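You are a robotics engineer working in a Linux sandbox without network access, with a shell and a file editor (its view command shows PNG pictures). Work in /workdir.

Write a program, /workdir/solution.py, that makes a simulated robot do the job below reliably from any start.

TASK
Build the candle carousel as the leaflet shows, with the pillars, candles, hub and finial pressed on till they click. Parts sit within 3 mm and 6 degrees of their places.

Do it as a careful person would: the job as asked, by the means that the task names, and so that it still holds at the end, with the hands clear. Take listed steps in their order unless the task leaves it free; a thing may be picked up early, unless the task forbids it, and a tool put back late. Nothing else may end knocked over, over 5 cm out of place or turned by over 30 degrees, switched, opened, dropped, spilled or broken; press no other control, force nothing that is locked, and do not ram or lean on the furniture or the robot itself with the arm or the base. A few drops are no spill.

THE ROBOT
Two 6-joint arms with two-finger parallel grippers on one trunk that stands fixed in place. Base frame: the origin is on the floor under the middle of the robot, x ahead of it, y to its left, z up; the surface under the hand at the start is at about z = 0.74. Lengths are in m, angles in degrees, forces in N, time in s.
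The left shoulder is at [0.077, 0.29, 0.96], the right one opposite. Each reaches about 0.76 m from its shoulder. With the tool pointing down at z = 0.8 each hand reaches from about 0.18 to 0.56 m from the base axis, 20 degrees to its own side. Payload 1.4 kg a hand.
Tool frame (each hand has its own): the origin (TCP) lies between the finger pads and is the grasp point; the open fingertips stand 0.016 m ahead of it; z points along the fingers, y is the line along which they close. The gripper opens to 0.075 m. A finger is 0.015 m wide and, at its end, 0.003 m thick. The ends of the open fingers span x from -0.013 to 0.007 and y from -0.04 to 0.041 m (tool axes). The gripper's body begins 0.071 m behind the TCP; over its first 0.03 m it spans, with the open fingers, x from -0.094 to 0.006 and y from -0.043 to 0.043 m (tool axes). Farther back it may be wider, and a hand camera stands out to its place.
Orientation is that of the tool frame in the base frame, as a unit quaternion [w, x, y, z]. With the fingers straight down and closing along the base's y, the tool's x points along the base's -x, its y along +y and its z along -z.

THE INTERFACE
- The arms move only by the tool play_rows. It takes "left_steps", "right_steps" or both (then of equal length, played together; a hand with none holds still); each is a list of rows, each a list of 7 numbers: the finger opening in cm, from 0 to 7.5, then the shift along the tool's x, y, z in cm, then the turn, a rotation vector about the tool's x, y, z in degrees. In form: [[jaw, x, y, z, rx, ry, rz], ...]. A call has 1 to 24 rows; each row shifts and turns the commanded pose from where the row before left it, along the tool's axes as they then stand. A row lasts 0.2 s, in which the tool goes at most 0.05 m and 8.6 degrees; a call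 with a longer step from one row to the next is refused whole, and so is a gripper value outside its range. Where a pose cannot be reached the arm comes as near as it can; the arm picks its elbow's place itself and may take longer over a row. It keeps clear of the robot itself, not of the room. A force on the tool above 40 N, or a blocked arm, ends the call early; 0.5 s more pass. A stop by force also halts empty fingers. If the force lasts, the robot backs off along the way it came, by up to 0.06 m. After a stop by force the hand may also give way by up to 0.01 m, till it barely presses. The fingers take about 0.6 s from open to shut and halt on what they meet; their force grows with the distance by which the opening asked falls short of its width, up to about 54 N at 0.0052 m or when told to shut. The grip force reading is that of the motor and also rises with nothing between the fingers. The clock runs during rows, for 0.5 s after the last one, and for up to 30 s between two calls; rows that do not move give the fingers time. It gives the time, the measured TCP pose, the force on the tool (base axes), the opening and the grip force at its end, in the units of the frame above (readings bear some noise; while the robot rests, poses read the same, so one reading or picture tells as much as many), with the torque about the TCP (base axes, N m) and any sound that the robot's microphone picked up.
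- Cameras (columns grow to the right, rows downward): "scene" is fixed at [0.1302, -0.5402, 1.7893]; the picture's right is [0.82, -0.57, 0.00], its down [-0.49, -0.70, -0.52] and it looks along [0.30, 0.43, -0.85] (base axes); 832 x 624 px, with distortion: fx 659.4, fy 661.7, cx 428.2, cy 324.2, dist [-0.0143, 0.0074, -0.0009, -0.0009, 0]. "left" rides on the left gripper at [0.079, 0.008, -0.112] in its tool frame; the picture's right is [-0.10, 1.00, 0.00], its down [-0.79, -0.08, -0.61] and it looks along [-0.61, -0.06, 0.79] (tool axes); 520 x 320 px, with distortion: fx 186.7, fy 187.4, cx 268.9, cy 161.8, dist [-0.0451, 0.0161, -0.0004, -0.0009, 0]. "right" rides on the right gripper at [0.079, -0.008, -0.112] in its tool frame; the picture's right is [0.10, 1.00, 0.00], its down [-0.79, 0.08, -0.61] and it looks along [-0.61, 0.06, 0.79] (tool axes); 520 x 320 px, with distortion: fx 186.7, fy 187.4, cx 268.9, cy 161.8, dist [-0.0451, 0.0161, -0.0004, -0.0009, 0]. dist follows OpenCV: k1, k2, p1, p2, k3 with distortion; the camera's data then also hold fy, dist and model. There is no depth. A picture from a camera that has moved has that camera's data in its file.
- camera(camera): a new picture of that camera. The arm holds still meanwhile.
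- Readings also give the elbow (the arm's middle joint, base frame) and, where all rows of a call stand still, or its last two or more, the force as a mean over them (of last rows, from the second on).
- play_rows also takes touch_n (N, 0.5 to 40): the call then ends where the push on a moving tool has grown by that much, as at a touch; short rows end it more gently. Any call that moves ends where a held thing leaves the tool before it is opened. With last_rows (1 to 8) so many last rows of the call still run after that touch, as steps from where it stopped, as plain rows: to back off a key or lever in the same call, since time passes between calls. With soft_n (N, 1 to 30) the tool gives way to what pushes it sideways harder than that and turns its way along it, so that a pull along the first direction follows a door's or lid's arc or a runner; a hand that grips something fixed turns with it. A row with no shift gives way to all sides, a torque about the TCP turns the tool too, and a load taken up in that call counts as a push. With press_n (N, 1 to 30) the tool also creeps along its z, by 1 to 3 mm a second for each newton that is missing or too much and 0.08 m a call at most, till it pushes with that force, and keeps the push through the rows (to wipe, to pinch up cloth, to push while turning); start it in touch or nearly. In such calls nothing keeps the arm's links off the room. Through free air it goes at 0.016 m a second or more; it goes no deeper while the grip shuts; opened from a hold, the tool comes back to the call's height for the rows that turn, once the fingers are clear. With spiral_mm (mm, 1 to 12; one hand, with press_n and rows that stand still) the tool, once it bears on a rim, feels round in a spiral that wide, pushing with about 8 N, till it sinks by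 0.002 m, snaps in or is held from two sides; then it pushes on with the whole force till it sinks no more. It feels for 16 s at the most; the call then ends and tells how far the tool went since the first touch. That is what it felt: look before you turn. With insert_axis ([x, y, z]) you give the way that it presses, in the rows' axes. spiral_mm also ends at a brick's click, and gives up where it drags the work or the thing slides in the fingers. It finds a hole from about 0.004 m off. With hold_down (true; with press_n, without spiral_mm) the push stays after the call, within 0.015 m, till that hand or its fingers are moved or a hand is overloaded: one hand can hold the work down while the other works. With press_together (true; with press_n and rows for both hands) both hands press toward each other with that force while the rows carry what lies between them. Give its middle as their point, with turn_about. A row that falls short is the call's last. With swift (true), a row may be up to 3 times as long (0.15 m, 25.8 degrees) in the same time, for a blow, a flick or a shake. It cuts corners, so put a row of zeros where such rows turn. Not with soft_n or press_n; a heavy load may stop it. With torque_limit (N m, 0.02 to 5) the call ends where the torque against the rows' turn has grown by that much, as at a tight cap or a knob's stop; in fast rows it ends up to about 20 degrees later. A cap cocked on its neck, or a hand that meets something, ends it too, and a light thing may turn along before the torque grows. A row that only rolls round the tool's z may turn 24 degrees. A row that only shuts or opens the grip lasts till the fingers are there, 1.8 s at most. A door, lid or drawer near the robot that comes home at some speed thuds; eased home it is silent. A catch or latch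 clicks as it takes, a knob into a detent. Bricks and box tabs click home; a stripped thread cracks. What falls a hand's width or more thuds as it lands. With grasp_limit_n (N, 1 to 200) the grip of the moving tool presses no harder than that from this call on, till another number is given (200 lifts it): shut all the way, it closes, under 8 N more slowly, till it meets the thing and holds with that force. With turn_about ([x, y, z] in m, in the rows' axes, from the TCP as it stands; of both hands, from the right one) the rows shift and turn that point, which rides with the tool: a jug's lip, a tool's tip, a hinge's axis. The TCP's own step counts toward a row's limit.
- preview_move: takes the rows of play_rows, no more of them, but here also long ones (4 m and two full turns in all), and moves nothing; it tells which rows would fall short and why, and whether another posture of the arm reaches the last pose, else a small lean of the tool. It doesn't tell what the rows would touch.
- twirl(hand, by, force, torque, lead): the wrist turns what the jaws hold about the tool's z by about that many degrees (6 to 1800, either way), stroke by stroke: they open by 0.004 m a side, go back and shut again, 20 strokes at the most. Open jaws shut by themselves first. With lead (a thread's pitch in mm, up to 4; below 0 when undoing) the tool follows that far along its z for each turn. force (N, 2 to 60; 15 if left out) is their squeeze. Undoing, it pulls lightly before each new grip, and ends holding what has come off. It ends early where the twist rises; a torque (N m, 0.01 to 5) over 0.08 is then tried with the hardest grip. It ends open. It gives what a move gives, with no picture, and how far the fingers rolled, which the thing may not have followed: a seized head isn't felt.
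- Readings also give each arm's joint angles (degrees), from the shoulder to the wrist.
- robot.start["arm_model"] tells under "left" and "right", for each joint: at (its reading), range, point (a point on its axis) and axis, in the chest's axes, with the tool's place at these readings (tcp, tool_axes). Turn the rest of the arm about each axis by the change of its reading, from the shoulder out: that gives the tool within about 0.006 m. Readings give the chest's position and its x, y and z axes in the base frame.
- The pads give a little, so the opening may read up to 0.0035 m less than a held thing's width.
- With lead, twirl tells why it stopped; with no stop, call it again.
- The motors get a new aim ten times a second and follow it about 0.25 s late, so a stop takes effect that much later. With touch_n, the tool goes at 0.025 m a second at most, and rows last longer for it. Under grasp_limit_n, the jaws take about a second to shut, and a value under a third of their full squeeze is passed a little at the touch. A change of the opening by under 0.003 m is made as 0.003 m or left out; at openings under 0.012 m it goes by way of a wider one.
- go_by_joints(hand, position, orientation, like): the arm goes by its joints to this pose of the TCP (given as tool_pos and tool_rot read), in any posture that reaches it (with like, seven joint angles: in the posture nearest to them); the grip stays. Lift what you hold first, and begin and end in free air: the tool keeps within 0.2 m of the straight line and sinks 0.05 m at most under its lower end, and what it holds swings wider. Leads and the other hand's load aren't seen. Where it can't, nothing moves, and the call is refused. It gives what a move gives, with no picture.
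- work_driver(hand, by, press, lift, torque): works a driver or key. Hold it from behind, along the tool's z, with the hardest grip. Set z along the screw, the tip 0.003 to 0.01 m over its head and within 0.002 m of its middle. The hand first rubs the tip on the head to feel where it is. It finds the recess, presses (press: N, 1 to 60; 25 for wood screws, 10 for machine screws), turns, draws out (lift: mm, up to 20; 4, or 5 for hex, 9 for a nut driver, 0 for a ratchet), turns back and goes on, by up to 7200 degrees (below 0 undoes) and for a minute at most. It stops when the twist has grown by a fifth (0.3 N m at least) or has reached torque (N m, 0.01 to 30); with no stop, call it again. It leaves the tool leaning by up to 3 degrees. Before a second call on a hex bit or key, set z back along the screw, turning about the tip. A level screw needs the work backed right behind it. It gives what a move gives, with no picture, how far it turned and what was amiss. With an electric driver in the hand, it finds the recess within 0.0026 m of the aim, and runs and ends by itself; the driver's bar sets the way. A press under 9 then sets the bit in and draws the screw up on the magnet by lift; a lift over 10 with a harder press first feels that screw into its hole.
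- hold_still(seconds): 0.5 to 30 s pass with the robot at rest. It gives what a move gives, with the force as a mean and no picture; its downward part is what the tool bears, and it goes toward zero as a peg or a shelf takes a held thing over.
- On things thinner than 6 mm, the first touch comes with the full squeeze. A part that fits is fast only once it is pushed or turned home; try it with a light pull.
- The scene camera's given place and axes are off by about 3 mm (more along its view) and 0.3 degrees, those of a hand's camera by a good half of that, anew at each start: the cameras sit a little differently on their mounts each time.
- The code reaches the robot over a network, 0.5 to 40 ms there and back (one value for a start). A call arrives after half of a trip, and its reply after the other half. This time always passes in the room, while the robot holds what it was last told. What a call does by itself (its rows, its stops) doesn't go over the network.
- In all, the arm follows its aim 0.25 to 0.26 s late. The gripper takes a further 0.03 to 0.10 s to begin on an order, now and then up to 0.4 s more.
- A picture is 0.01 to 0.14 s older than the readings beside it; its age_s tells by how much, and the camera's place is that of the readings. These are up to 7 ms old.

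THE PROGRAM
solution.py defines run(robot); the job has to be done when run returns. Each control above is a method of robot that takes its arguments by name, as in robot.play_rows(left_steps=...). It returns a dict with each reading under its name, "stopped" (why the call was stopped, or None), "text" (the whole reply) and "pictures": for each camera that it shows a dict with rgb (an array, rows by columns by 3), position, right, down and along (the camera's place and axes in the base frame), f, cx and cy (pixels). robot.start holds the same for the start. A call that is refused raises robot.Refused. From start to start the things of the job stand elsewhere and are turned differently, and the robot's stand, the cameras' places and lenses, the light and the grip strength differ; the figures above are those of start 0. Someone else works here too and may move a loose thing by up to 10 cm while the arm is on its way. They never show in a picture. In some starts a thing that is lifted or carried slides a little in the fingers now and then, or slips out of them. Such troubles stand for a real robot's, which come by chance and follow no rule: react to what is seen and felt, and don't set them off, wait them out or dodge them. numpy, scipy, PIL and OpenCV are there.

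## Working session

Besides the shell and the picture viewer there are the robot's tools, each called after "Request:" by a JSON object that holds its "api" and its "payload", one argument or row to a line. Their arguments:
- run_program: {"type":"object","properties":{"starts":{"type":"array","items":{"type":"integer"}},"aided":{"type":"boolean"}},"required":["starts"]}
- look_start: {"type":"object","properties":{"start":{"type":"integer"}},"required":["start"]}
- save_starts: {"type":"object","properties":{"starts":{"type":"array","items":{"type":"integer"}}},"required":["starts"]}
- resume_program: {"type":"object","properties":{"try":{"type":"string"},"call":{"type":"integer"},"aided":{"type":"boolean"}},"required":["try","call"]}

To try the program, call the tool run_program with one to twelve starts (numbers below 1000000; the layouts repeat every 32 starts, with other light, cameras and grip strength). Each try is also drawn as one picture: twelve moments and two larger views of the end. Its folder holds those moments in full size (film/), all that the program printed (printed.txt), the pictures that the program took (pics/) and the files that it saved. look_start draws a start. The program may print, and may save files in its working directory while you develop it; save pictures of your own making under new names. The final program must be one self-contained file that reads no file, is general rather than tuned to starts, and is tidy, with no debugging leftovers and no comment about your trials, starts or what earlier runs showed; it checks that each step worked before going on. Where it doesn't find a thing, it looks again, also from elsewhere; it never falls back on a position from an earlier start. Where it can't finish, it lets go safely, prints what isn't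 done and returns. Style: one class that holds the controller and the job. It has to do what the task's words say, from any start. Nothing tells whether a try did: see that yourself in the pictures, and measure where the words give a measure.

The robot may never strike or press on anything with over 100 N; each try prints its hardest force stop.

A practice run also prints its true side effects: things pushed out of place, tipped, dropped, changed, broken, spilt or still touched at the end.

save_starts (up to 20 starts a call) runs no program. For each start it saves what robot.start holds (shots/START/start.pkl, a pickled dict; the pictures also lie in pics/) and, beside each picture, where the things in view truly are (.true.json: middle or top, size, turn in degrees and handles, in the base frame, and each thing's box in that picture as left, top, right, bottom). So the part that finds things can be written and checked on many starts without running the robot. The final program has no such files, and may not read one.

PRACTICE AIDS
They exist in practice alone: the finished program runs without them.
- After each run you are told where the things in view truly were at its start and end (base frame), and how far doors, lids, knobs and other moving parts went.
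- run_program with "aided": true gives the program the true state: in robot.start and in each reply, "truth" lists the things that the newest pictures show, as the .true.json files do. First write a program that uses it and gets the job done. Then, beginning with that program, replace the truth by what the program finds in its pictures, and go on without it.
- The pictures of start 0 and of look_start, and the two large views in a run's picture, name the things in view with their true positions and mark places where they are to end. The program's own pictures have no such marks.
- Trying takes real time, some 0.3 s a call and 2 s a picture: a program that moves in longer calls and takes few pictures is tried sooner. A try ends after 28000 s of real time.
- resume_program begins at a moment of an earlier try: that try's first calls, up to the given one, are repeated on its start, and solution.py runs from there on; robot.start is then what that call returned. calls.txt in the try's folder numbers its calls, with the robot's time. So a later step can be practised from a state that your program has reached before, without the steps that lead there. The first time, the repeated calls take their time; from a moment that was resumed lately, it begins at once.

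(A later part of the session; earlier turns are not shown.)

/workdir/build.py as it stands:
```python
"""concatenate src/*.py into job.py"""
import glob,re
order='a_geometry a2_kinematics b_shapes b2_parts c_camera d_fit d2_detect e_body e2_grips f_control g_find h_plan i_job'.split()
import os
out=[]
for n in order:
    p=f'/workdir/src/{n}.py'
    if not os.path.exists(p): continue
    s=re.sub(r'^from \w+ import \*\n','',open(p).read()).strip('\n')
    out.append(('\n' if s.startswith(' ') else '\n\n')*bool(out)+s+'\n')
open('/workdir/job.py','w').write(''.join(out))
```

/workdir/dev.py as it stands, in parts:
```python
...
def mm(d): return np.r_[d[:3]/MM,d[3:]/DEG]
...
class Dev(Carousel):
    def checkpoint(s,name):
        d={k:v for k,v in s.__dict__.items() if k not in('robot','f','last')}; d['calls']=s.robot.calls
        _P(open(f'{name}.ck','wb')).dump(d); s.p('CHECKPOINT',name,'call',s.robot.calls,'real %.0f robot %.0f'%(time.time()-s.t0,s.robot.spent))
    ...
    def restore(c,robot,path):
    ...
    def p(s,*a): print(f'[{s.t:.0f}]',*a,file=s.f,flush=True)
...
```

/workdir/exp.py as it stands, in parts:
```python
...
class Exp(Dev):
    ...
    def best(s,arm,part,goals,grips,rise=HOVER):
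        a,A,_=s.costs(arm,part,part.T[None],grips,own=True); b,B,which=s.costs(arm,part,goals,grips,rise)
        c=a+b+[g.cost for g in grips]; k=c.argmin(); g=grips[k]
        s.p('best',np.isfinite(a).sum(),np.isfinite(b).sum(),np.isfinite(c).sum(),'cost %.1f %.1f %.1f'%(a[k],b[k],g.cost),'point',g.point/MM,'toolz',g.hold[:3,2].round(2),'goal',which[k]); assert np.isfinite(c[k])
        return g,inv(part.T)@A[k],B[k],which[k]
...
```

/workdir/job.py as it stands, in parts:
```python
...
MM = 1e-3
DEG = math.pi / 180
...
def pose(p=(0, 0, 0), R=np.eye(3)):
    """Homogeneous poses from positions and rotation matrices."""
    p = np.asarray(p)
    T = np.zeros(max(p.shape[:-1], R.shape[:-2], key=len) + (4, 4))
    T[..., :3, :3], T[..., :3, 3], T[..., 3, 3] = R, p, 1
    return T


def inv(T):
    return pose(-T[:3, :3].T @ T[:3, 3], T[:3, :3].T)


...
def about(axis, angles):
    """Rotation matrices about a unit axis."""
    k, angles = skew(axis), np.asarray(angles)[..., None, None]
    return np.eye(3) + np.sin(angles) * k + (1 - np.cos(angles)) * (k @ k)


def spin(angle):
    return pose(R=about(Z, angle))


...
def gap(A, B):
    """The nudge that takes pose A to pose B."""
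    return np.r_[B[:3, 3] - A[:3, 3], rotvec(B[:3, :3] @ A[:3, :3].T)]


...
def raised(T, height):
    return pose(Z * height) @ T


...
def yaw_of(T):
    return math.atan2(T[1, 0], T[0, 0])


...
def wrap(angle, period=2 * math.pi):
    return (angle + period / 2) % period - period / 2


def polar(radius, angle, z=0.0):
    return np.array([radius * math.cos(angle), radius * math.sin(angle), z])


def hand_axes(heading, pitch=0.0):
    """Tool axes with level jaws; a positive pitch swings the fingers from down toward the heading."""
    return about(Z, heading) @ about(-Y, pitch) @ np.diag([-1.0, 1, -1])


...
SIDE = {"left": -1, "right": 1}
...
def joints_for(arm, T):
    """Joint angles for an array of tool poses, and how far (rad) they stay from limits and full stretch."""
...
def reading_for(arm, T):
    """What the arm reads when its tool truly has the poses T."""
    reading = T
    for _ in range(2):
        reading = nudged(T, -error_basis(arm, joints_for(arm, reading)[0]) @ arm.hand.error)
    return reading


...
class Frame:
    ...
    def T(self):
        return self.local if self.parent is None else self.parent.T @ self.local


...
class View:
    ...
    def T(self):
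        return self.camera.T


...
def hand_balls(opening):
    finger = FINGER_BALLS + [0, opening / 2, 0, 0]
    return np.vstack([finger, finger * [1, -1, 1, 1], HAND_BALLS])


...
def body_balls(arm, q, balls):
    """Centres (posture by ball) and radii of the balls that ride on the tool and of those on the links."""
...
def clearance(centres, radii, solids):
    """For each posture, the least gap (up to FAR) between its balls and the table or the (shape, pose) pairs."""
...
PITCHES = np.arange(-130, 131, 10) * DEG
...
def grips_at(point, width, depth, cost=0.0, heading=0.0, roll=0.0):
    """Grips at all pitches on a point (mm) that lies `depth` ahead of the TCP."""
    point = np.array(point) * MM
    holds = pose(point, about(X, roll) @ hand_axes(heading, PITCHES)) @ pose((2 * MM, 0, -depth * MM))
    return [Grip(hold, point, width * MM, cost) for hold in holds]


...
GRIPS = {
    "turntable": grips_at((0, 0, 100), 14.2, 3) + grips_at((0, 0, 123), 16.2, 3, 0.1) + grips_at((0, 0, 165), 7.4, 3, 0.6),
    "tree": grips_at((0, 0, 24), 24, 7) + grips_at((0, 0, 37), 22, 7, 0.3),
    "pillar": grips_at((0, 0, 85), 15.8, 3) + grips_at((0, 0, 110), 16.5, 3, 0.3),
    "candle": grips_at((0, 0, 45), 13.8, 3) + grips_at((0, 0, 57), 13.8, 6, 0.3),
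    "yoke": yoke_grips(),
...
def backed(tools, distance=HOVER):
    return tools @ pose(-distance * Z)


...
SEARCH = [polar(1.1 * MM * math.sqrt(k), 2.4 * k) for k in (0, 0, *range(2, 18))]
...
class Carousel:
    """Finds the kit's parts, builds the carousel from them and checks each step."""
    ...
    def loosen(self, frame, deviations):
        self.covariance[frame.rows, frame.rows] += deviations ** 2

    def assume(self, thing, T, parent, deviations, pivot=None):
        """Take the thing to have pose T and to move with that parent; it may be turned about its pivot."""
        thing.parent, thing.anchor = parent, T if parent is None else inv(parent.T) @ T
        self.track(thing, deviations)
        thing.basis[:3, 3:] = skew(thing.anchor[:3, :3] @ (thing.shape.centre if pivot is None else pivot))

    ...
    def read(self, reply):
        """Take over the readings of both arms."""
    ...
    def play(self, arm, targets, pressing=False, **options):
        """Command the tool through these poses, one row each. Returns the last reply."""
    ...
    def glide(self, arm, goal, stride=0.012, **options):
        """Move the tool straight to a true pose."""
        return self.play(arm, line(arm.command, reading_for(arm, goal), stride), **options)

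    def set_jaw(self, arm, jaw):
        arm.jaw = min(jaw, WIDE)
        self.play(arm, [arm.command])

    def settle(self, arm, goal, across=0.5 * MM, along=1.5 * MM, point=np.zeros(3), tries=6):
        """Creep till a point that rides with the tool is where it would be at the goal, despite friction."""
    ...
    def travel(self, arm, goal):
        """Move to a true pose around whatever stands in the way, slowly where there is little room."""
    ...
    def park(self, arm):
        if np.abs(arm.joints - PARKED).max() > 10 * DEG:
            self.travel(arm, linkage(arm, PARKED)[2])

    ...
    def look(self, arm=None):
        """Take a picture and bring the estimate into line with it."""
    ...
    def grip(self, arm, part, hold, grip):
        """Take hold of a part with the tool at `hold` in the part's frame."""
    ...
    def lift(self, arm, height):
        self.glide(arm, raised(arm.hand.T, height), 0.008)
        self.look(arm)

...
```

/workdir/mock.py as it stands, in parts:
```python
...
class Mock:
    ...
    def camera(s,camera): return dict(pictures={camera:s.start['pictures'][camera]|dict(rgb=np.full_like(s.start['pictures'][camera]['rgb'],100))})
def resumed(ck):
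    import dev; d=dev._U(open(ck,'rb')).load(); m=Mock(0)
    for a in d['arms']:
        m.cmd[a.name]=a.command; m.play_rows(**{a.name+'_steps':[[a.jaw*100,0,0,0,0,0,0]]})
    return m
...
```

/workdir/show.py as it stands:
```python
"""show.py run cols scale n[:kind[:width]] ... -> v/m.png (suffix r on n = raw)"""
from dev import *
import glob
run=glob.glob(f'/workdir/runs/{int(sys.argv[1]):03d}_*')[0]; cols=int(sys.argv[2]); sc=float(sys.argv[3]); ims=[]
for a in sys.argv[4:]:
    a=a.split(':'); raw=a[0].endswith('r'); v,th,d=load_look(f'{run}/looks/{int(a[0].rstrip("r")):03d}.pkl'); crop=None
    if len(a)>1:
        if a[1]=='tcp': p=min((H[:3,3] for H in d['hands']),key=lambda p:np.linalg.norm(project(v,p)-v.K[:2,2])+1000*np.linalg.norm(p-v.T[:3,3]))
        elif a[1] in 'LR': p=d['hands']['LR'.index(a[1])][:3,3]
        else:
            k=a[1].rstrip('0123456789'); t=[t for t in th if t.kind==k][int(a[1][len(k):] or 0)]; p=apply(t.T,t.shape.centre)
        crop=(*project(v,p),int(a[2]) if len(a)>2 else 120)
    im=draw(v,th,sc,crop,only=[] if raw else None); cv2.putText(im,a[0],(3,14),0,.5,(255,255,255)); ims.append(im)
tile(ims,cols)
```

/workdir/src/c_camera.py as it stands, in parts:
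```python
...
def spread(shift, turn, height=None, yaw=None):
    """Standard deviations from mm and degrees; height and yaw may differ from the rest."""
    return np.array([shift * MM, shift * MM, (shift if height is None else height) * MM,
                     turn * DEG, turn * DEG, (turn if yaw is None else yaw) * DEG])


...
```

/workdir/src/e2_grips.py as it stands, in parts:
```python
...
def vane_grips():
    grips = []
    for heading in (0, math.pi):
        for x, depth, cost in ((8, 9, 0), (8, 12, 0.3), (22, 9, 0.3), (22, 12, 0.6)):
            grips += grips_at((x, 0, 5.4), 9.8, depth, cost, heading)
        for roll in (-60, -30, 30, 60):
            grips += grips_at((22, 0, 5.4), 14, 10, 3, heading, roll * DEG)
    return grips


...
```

View /workdir/v/m.png

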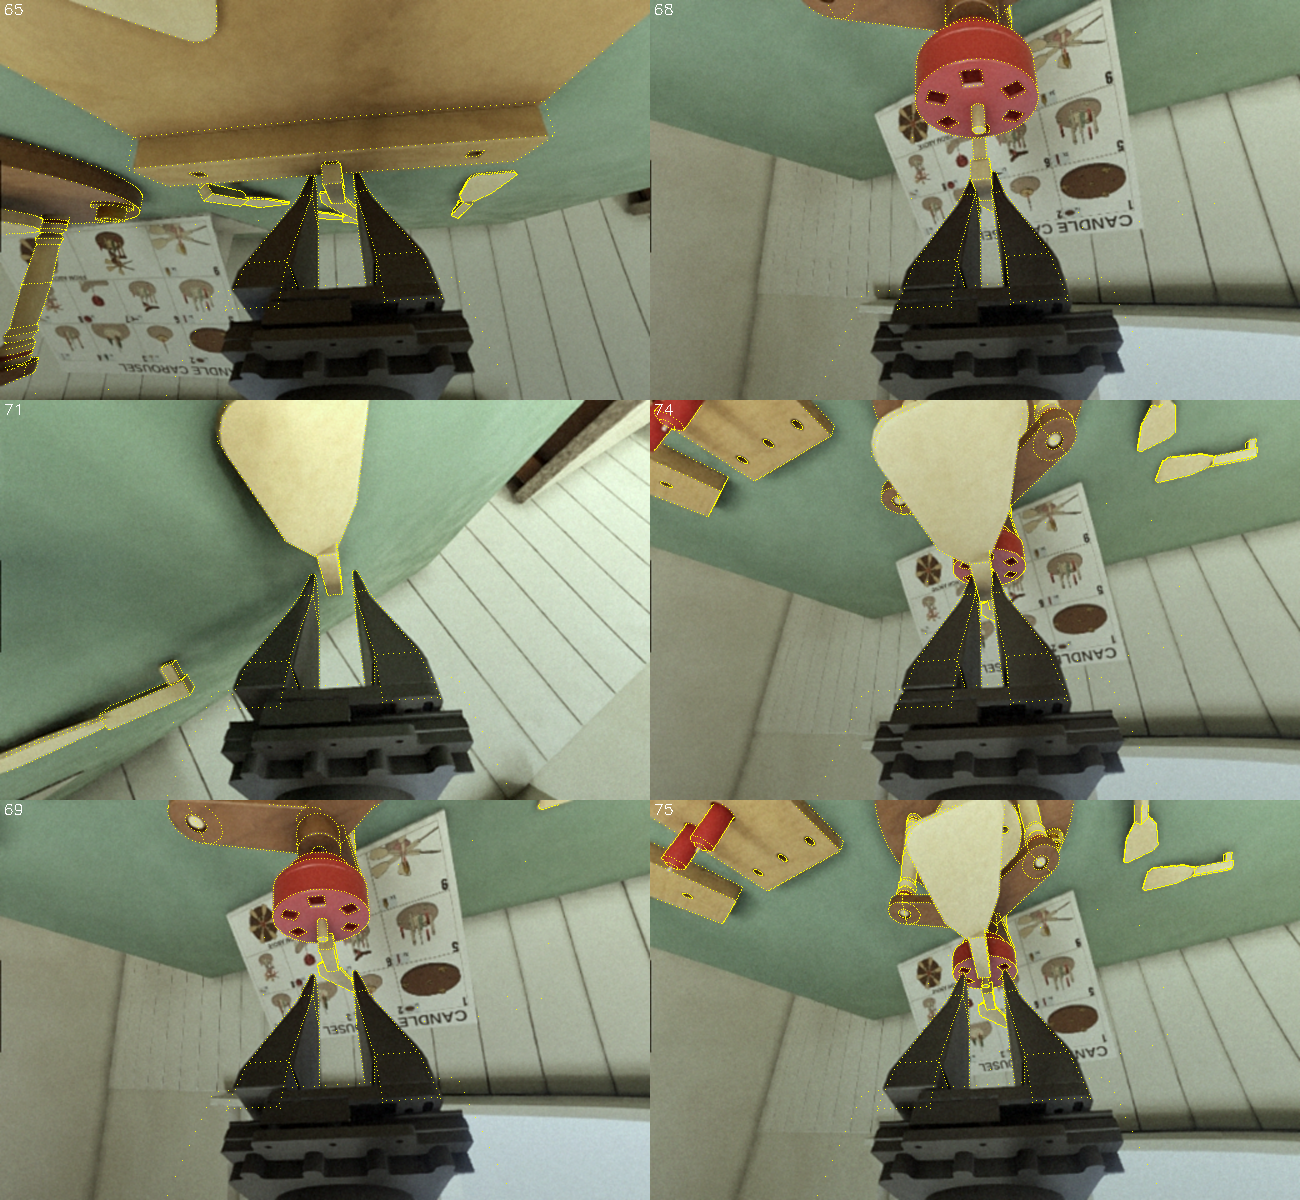

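```bash
cd /workdir
cat > solution.py <<'EOF'
import sys; sys.path.insert(0,'/workdir')
from exp import *
def run(robot):
    s=Exp.restore(robot,'/workdir/runs/032_start0/vanel3.ck')
    R,L=s.R,s.L; W=s.W; base=W['base']; tt=W['turntable']; s.verbose=False; SEARCH[:]=SEARCH[:6]
    # poke
    arm=L; hub=W['hub']; c=hub.T[:3,3]; tip=np.array([-.001,0,.016]); v=W['vanel3']; a0=yaw_of(v.T); turn=60*DEG
    ang=a0+np.r_[-30*DEG,np.linspace(-22*DEG,turn-11*DEG,12)]
    pts=np.array([c+polar(.05,a,.031) for a in ang]); hd=math.atan2(*(c-arm.foot)[1::-1])
    tools=pose(pts,hand_axes(hd,35*DEG))@pose(-tip)
    arm.jaw=0; s.travel(arm,raised(tools[0],.025)); s.look(arm); s.glide(arm,tools[0],.008); s.settle(arm,tools[0],2*MM,2*MM,tip,3)
    lag=pose(gap(arm.hand.anchor,arm.command)[:3]); s.play(arm,list(lag@reading_for(arm,tools[1:]))); s.p('end',gap(tools[-1],arm.hand.T)[:3]/MM)
    s.glide(arm,raised(tools[-2],.03),.008)
    y0=yaw_of(tt.T); s.assume(tt,tt.T@spin(turn),base,spread(.2,.1,.1,8),np.zeros(3)); s.look(arm); s.look(arm); s.p('turned',wrap(yaw_of(tt.T)-y0)/DEG)
    s.checkpoint('turned')
    part=W['vanel4']; grips=[g for g in GRIPS['vane'] if g.cost>=3]
    spots=np.array([pose((.33,.62,0))@spin(a)@pose((0,0,part.T[2,3]+.002),about(Z,-yaw_of(part.T))@part.T[:3,:3]) for a in (45*DEG,225*DEG)])
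    spots[:,:2,3]=[(.5,.58),(.57,.65)]
    g,G,tool,k=s.best(L,part,spots,grips)
    s.grip(L,part,G,g); s.p('width',L.opening/MM); s.loosen(part,spread(2,10)); s.lift(L,.03); s.look(L); s.p('in hand',mm(gap(part.anchor,part.local)))
    s.travel(L,raised(spots[k],.03)@inv(part.local)); s.look(L); s.p('in hand',mm(gap(part.anchor,part.local)))
    s.glide(L,spots[k]@inv(part.local),.006); s.settle(L,spots[k]@inv(part.local),3*MM,1.5*MM); L.load=None; s.assume(part,part.T,None,spread(3,4))
    s.set_jaw(L,L.opening+.01); s.glide(L,backed(L.hand.T)); s.look(L); s.p('rests',gap(spots[k],part.T)[:3]/MM,gap(spots[k],part.T)[3:]/DEG)
    s.checkpoint('moved')
EOF
python3 mock.py runs/032_start0/vanel3.ck; grep best /tmp/mock/log.txt
```

```text
[8] best 0 6 0 cost inf inf 3.0 point [22.   0.   5.4] toolz [-0.8  0.6  0.3] goal 0Traceback (most recent call last):
  File "/workdir/mock.py", line 33, in <module>
    import solution,time; os.makedirs('/tmp/mock',exist_ok=True); os.chdir('/tmp/mock'); t=time.time(); a=(sys.argv+['0'])[1]; m=Mock(int(a)) if a.isdigit() else resumed('/workdir/'+a); solution.run(m); print('mock ok',m.calls,m.r['t'],time.time()-t)
                                                                                                                                                                                          ~~~~~~~~~~~~^^^
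  File "/workdir/solution.py", line 19, in run
    g,G,tool,k=s.best(L,part,spots,grips)
               ~~~~~~^^^^^^^^^^^^^^^^^^^^
  File "/workdir/exp.py", line 25, in best
    s.p('best',np.isfinite(a).sum(),np.isfinite(b).sum(),np.isfinite(c).sum(),'cost %.1f %.1f %.1f'%(a[k],b[k],g.cost),'point',g.point/MM,'toolz',g.hold[:3,2].round(2),'goal',which[k]); assert np.isfinite(c[k])
                                                                                                                                                                                                 ~~~~~~~~~~~^^^^^^
AssertionError
```

```bash
cd /workdir && cat > t6.py <<'EOF'
from exp import *
import mock
os.chdir('/tmp/mock'); ck='runs/032_start0/vanel3.ck'
s=Exp.restore(mock.resumed('/workdir/'+ck),'/workdir/'+ck); L=s.L; part=s.W['vanel4']
print(part.T[:3,3], Rotation.from_matrix(part.T[:3,:3]).as_euler('ZYX')/DEG)
for x,depth in ((22,10),(12,12),(12,14)):
 for roll in range(-90,91,15):
  out=[]
  for heading in (0,math.pi):
    G=np.array([g.hold for g in grips_at((x,0,5.4),14,depth,3,heading,roll*DEG)]); A=part.T@G
    sl=joints_for(L,A)[1]; sl2=np.minimum(joints_for(L,backed(A))[1],joints_for(L,raised(A,.04))[1]); k=sl.argmax()
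    room=clearance(*body_balls(L,joints_for(L,A)[0],hand_balls(.028)),[])
    out.append('pitch %4.0f slack %5.1f %5.1f room %5.1f'%(PITCHES[k]/DEG,sl[k]/DEG,sl2[k]/DEG,room[k]/MM) if sl[k]>-.2 else '')
  if any(out): print(x,depth,roll,out)
EOF
python3 t6.py
```

```text
[0.7 0.4 0.8] [-94.7   8.3 -29.1]
22 10 -90 ['pitch -130 slack  25.0  27.1 room -28.8', 'pitch  130 slack   5.1  10.5 room -53.6']
22 10 -75 ['pitch -130 slack  22.5  16.2 room -32.9', 'pitch  130 slack   3.0  10.5 room -56.3']
22 10 -60 ['pitch -120 slack  11.4   3.5 room -75.9', 'pitch -130 slack  -3.5 -14.0 room -38.0']
22 10 -45 ['pitch -130 slack   4.5  -5.4 room -120.5', '']
22 10 60 ['pitch  -10 slack   9.7   9.6 room  -1.9', 'pitch   30 slack  12.3  12.0 room  -2.3']
22 10 75 ['pitch  -20 slack  18.0  18.0 room  -4.4', 'pitch   30 slack  24.4  25.0 room  -4.6']
22 10 90 ['pitch  -30 slack  17.9  17.9 room -32.3', 'pitch   20 slack  29.5  30.8 room  -5.8']
12 12 -90 ['pitch -130 slack  25.2  27.3 room -27.0', 'pitch  130 slack   6.0  11.2 room -51.7']
12 12 -75 ['pitch -130 slack  22.3  15.9 room -31.3', 'pitch  130 slack   4.2  11.1 room -54.7']
12 12 -60 ['pitch -120 slack  11.3   3.5 room -74.3', 'pitch -130 slack  -5.8 -18.0 room -36.4']
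12 12 -45 ['pitch -130 slack   4.7  -5.5 room -119.2', '']
12 12 60 ['pitch  -10 slack   9.8   9.5 room   1.2', 'pitch   30 slack  12.3  11.9 room   0.5']
12 12 75 ['pitch  -30 slack  17.3  18.2 room -16.5', 'pitch   30 slack  24.4  25.0 room  -2.1']
12 12 90 ['pitch  -30 slack  17.5  17.5 room -30.2', 'pitch   30 slack  29.5  31.0 room  -3.7']
12 14 -90 ['pitch -130 slack  25.5  27.6 room -26.6', 'pitch  130 slack   6.7  11.6 room -51.3']
12 14 -75 ['pitch -130 slack  22.0  15.6 room -31.2', 'pitch  130 slack   4.9  11.6 room -54.6']
12 14 -60 ['pitch -120 slack  10.9   3.1 room -74.7', 'pitch -130 slack  -6.2 -18.8 room -36.2']
12 14 -45 ['pitch -130 slack   4.1  -6.0 room -119.8', '']
12 14 60 ['pitch  -10 slack  10.2   9.9 room   2.8', 'pitch   30 slack  12.7  12.2 room   1.8']
12 14 75 ['pitch  -30 slack  17.7  18.3 room -15.4', 'pitch   30 slack  24.8  25.3 room  -1.0']
12 14 90 ['pitch  -30 slack  17.5  17.5 room -29.5', 'pitch   30 slack  29.9  31.3 room  -3.0']
```

```bash
cd /workdir && python3 - <<'EOF'
s=open('src/e2_grips.py').read()
s=s.replace("grips += grips_at((22, 0, 5.4), 14, 10, 3, heading, roll * DEG)","grips += grips_at((14, 0, 5.4), 10, 13, 3, heading, roll * DEG)")
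open('src/e2_grips.py','w').write(s)
EOF
python3 build.py; python3 mock.py runs/032_start0/vanel3.ck; grep best /tmp/mock/log.txt
```

```text
mock ok 15 24.700000000000003 2.5152595043182373
[8] best 8 13 2 cost 2.0 0.9 3.0 point [14.   0.   5.4] toolz [-0.5  0.8 -0.4] goal 1
```

Request:
{"api": "resume_program", "payload": {
  "try": "032_start0",
  "call": 286,
  "aided": true
}}

```text
start 0: the program ran to its end; ended at 399 s after 30 calls; force stops 0; side effects: none; picture: runs/033_start0/film.png
truly, at the start (base frame, m): carousel base middle [0.504, 0.101, 0.756], turned -93.0 degrees; turntable middle [0.311, -0.35, 0.83], turned -70.0 degrees; fir tree middle [0.485, -0.121, 0.771], turned -172.0 degrees; fir tree middle [0.272, 0.006, 0.771], turned 43.0 degrees; fir tree middle [0.299, -0.045, 0.771], turned -175.0 degrees; three-armed yoke middle [0.622, -0.37, 0.752], turned -167.0 degrees; vane middle [0.405, 0.566, 0.747], turned 64.0 degrees; vane middle [0.381, 0.321, 0.752], turned 61.0 degrees; vane middle [0.593, 0.293, 0.747], turned 10.0 degrees; vane middle [0.642, 0.541, 0.747], turned -177.0 degrees; vane middle [0.54, 0.39, 0.767], turned 0.0 degrees; vane middle [0.705, 0.375, 0.747], turned -95.0 degrees; pillar middle [0.428, -0.088, 0.825], turned -92.0 degrees; candle middle [0.373, -0.086, 0.783], turned -92.0 degrees; pillar middle [0.426, -0.14, 0.825], turned -92.0 degrees; candle middle [0.371, -0.138, 0.783], turned -92.0 degrees
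truly, at the end (base frame, m): carousel base middle [0.505, 0.101, 0.756], turned -92.0 degrees; turntable middle [0.504, 0.1, 0.845], turned 112.0 degrees; fir tree middle [0.499, 0.067, 0.801], turned -180.0 degrees; fir tree middle [0.272, 0.006, 0.771], turned 43.0 degrees; fir tree middle [0.299, -0.045, 0.771], turned -175.0 degrees; three-armed yoke middle [0.523, 0.1, 0.901], turned -92.0 degrees; vane middle [0.382, 0.562, 0.747], turned 55.0 degrees; vane middle [0.38, 0.321, 0.752], turned 61.0 degrees; vane middle [0.593, 0.293, 0.747], turned 10.0 degrees; vane middle [0.449, 0.056, 0.961], turned -142.0 degrees; vane middle [0.56, 0.143, 0.962], turned 38.0 degrees; vane middle [0.531, 0.613, 0.747], turned -137.0 degrees; pillar middle [0.578, 0.098, 0.823], turned -44.0 degrees; candle middle [0.407, 0.105, 0.797], turned -78.0 degrees; pillar middle [0.471, 0.166, 0.823], turned -62.0 degrees; candle middle [0.369, -0.139, 0.783], turned -92.0 degrees
```

```bash
cd /workdir && cat runs/033_start0/log.txt | cut -c1-260; python3 show.py 33 2 1.25 76 77 80 82 83 84
```

```text
[365] LOOK 76 left moved [-0.6 -1.1 -0.   0.  -0.  -0.1] 0.88s fing 0.18/66 fing 0.20/55
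[370] end [ 0.4  2.2 -0.3]
[372] LOOK 77 left moved [ 0.1 -0.4 -0.2  0.   0.  -0.1] 1.12s fing 0.21/66 fing 0.22/53
[372] LOOK 78 left moved [-0.  -0.   0.1  0.   0.   0. ] 1.10s fing 0.20/66 fing 0.21/54
[372] turned 56.63842683580328
[372] CHECKPOINT turned call 293 real 7 robot 6
[372] best 8 13 2 cost 2.0 0.9 3.0 point [14.   0.   5.4] toolz [-0.5  0.8 -0.4] goal 1
[380] LOOK 79 left moved [ 0.4  0.7  1.5  0.1 -0.3 -0. ] 0.73s tray 0.53/110 vane 0.49/76
[382] LOOK 80 left moved [ 0.3 -0.3  0.5  0.1 -0.1  0.1] 0.80s tray 0.49/41
[384] width 9.7
[386] LOOK 81 left moved [ 0.7  0.5 -0.1  0.  -0.1 -0.4] 0.64s vane 0.42/40 vane 0.22/203
[386] LOOK 82 left moved [-0.  0.  0.  0. -0.  0.] 0.56s vane 0.55/144
[386] in hand [ -0.8   0.7   1.2 -21.2   5.7  14.2]
[390] LOOK 83 left moved [-0. -0. -0. -0.  0. -0.] 1.06s vane 0.44/159
[390] in hand [ -0.7   0.7   1.2 -21.3   5.7  14.3]
[398] LOOK 84 left moved [ 0.2 -0.3  0.4 -0.  -0.  -0. ] 0.59s vane 0.00/61
[398] rests [ 0.3  2.  -1.1] [ 1.1  1.6 -1.6]
[398] CHECKPOINT moved call 316 real 22 robot 18
```

View /workdir/v/m.png

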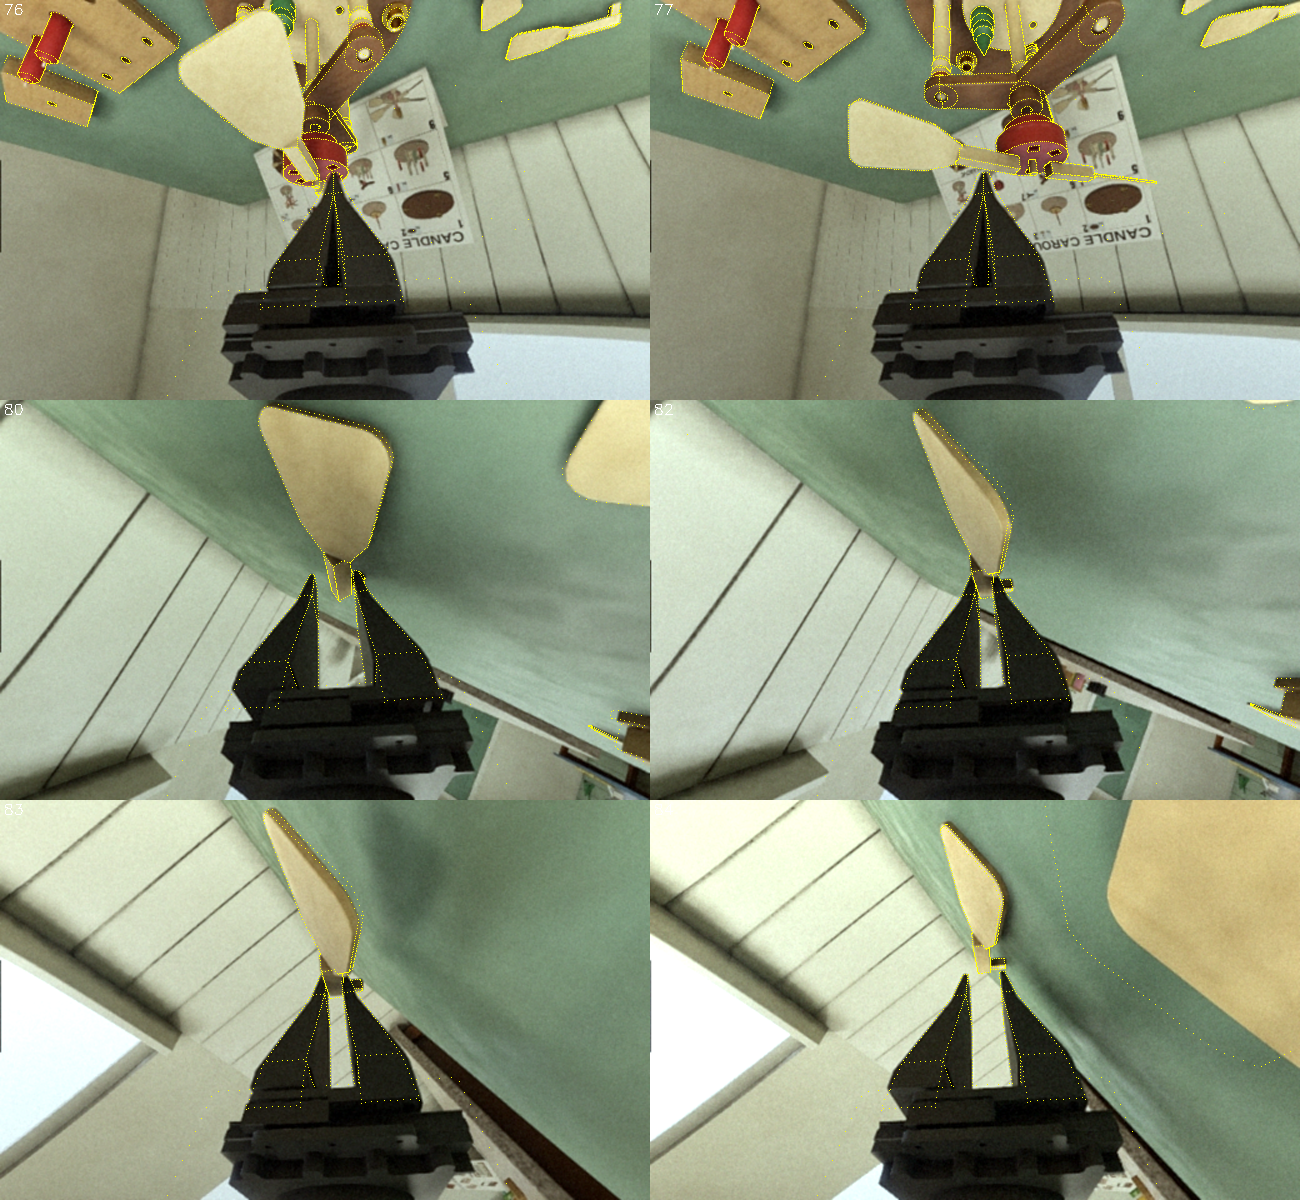

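```bash
cd /workdir
mkdir -p data; cat > solution.py <<'EOF'
import sys; sys.path.insert(0,'/workdir')
from dev import *
def run(robot):
    s=Carousel(robot); D=dict(start={k:v for k,v in robot.start.items()},shots=[]); last=[None]
    rd=s.read
    def read(r): last[0]={k:v for k,v in r.items() if k not in('pictures','truth')}; rd(r)
    s.read=read
    def shot(name):
        r=robot.camera(camera=name); D['shots'].append((name,last[0],r['pictures'][name],r.get('truth')))
    for a in s.arms: s.park(a)
    shot('scene')
    for arm in s.arms:
        sg=-SIDE[arm.name]
        for p,hd,pt in (((.42,.42,1.02),25,25),((.46,.2,1.02),-15,25),((.40,.04,1.02),-60,35)):
            s.travel(arm,pose((p[0],sg*p[1],p[2]),hand_axes(sg*hd*DEG,pt*DEG))); shot(arm.name)
        s.park(arm)
    pickle.dump(D,open('/workdir/data/%s.pkl'%os.getcwd().split('start')[-1],'wb'))
EOF
python3 - <<'EOF'
import os,sys; sys.path.insert(0,'/workdir')
import mock,solution
os.makedirs('/tmp/mock/start99',exist_ok=True); os.chdir('/tmp/mock/start99'); m=mock.Mock(3); solution.run(m); print(m.calls,m.r['t'])
EOF
rm data/99.pkl
```

```text
10 32.2
```

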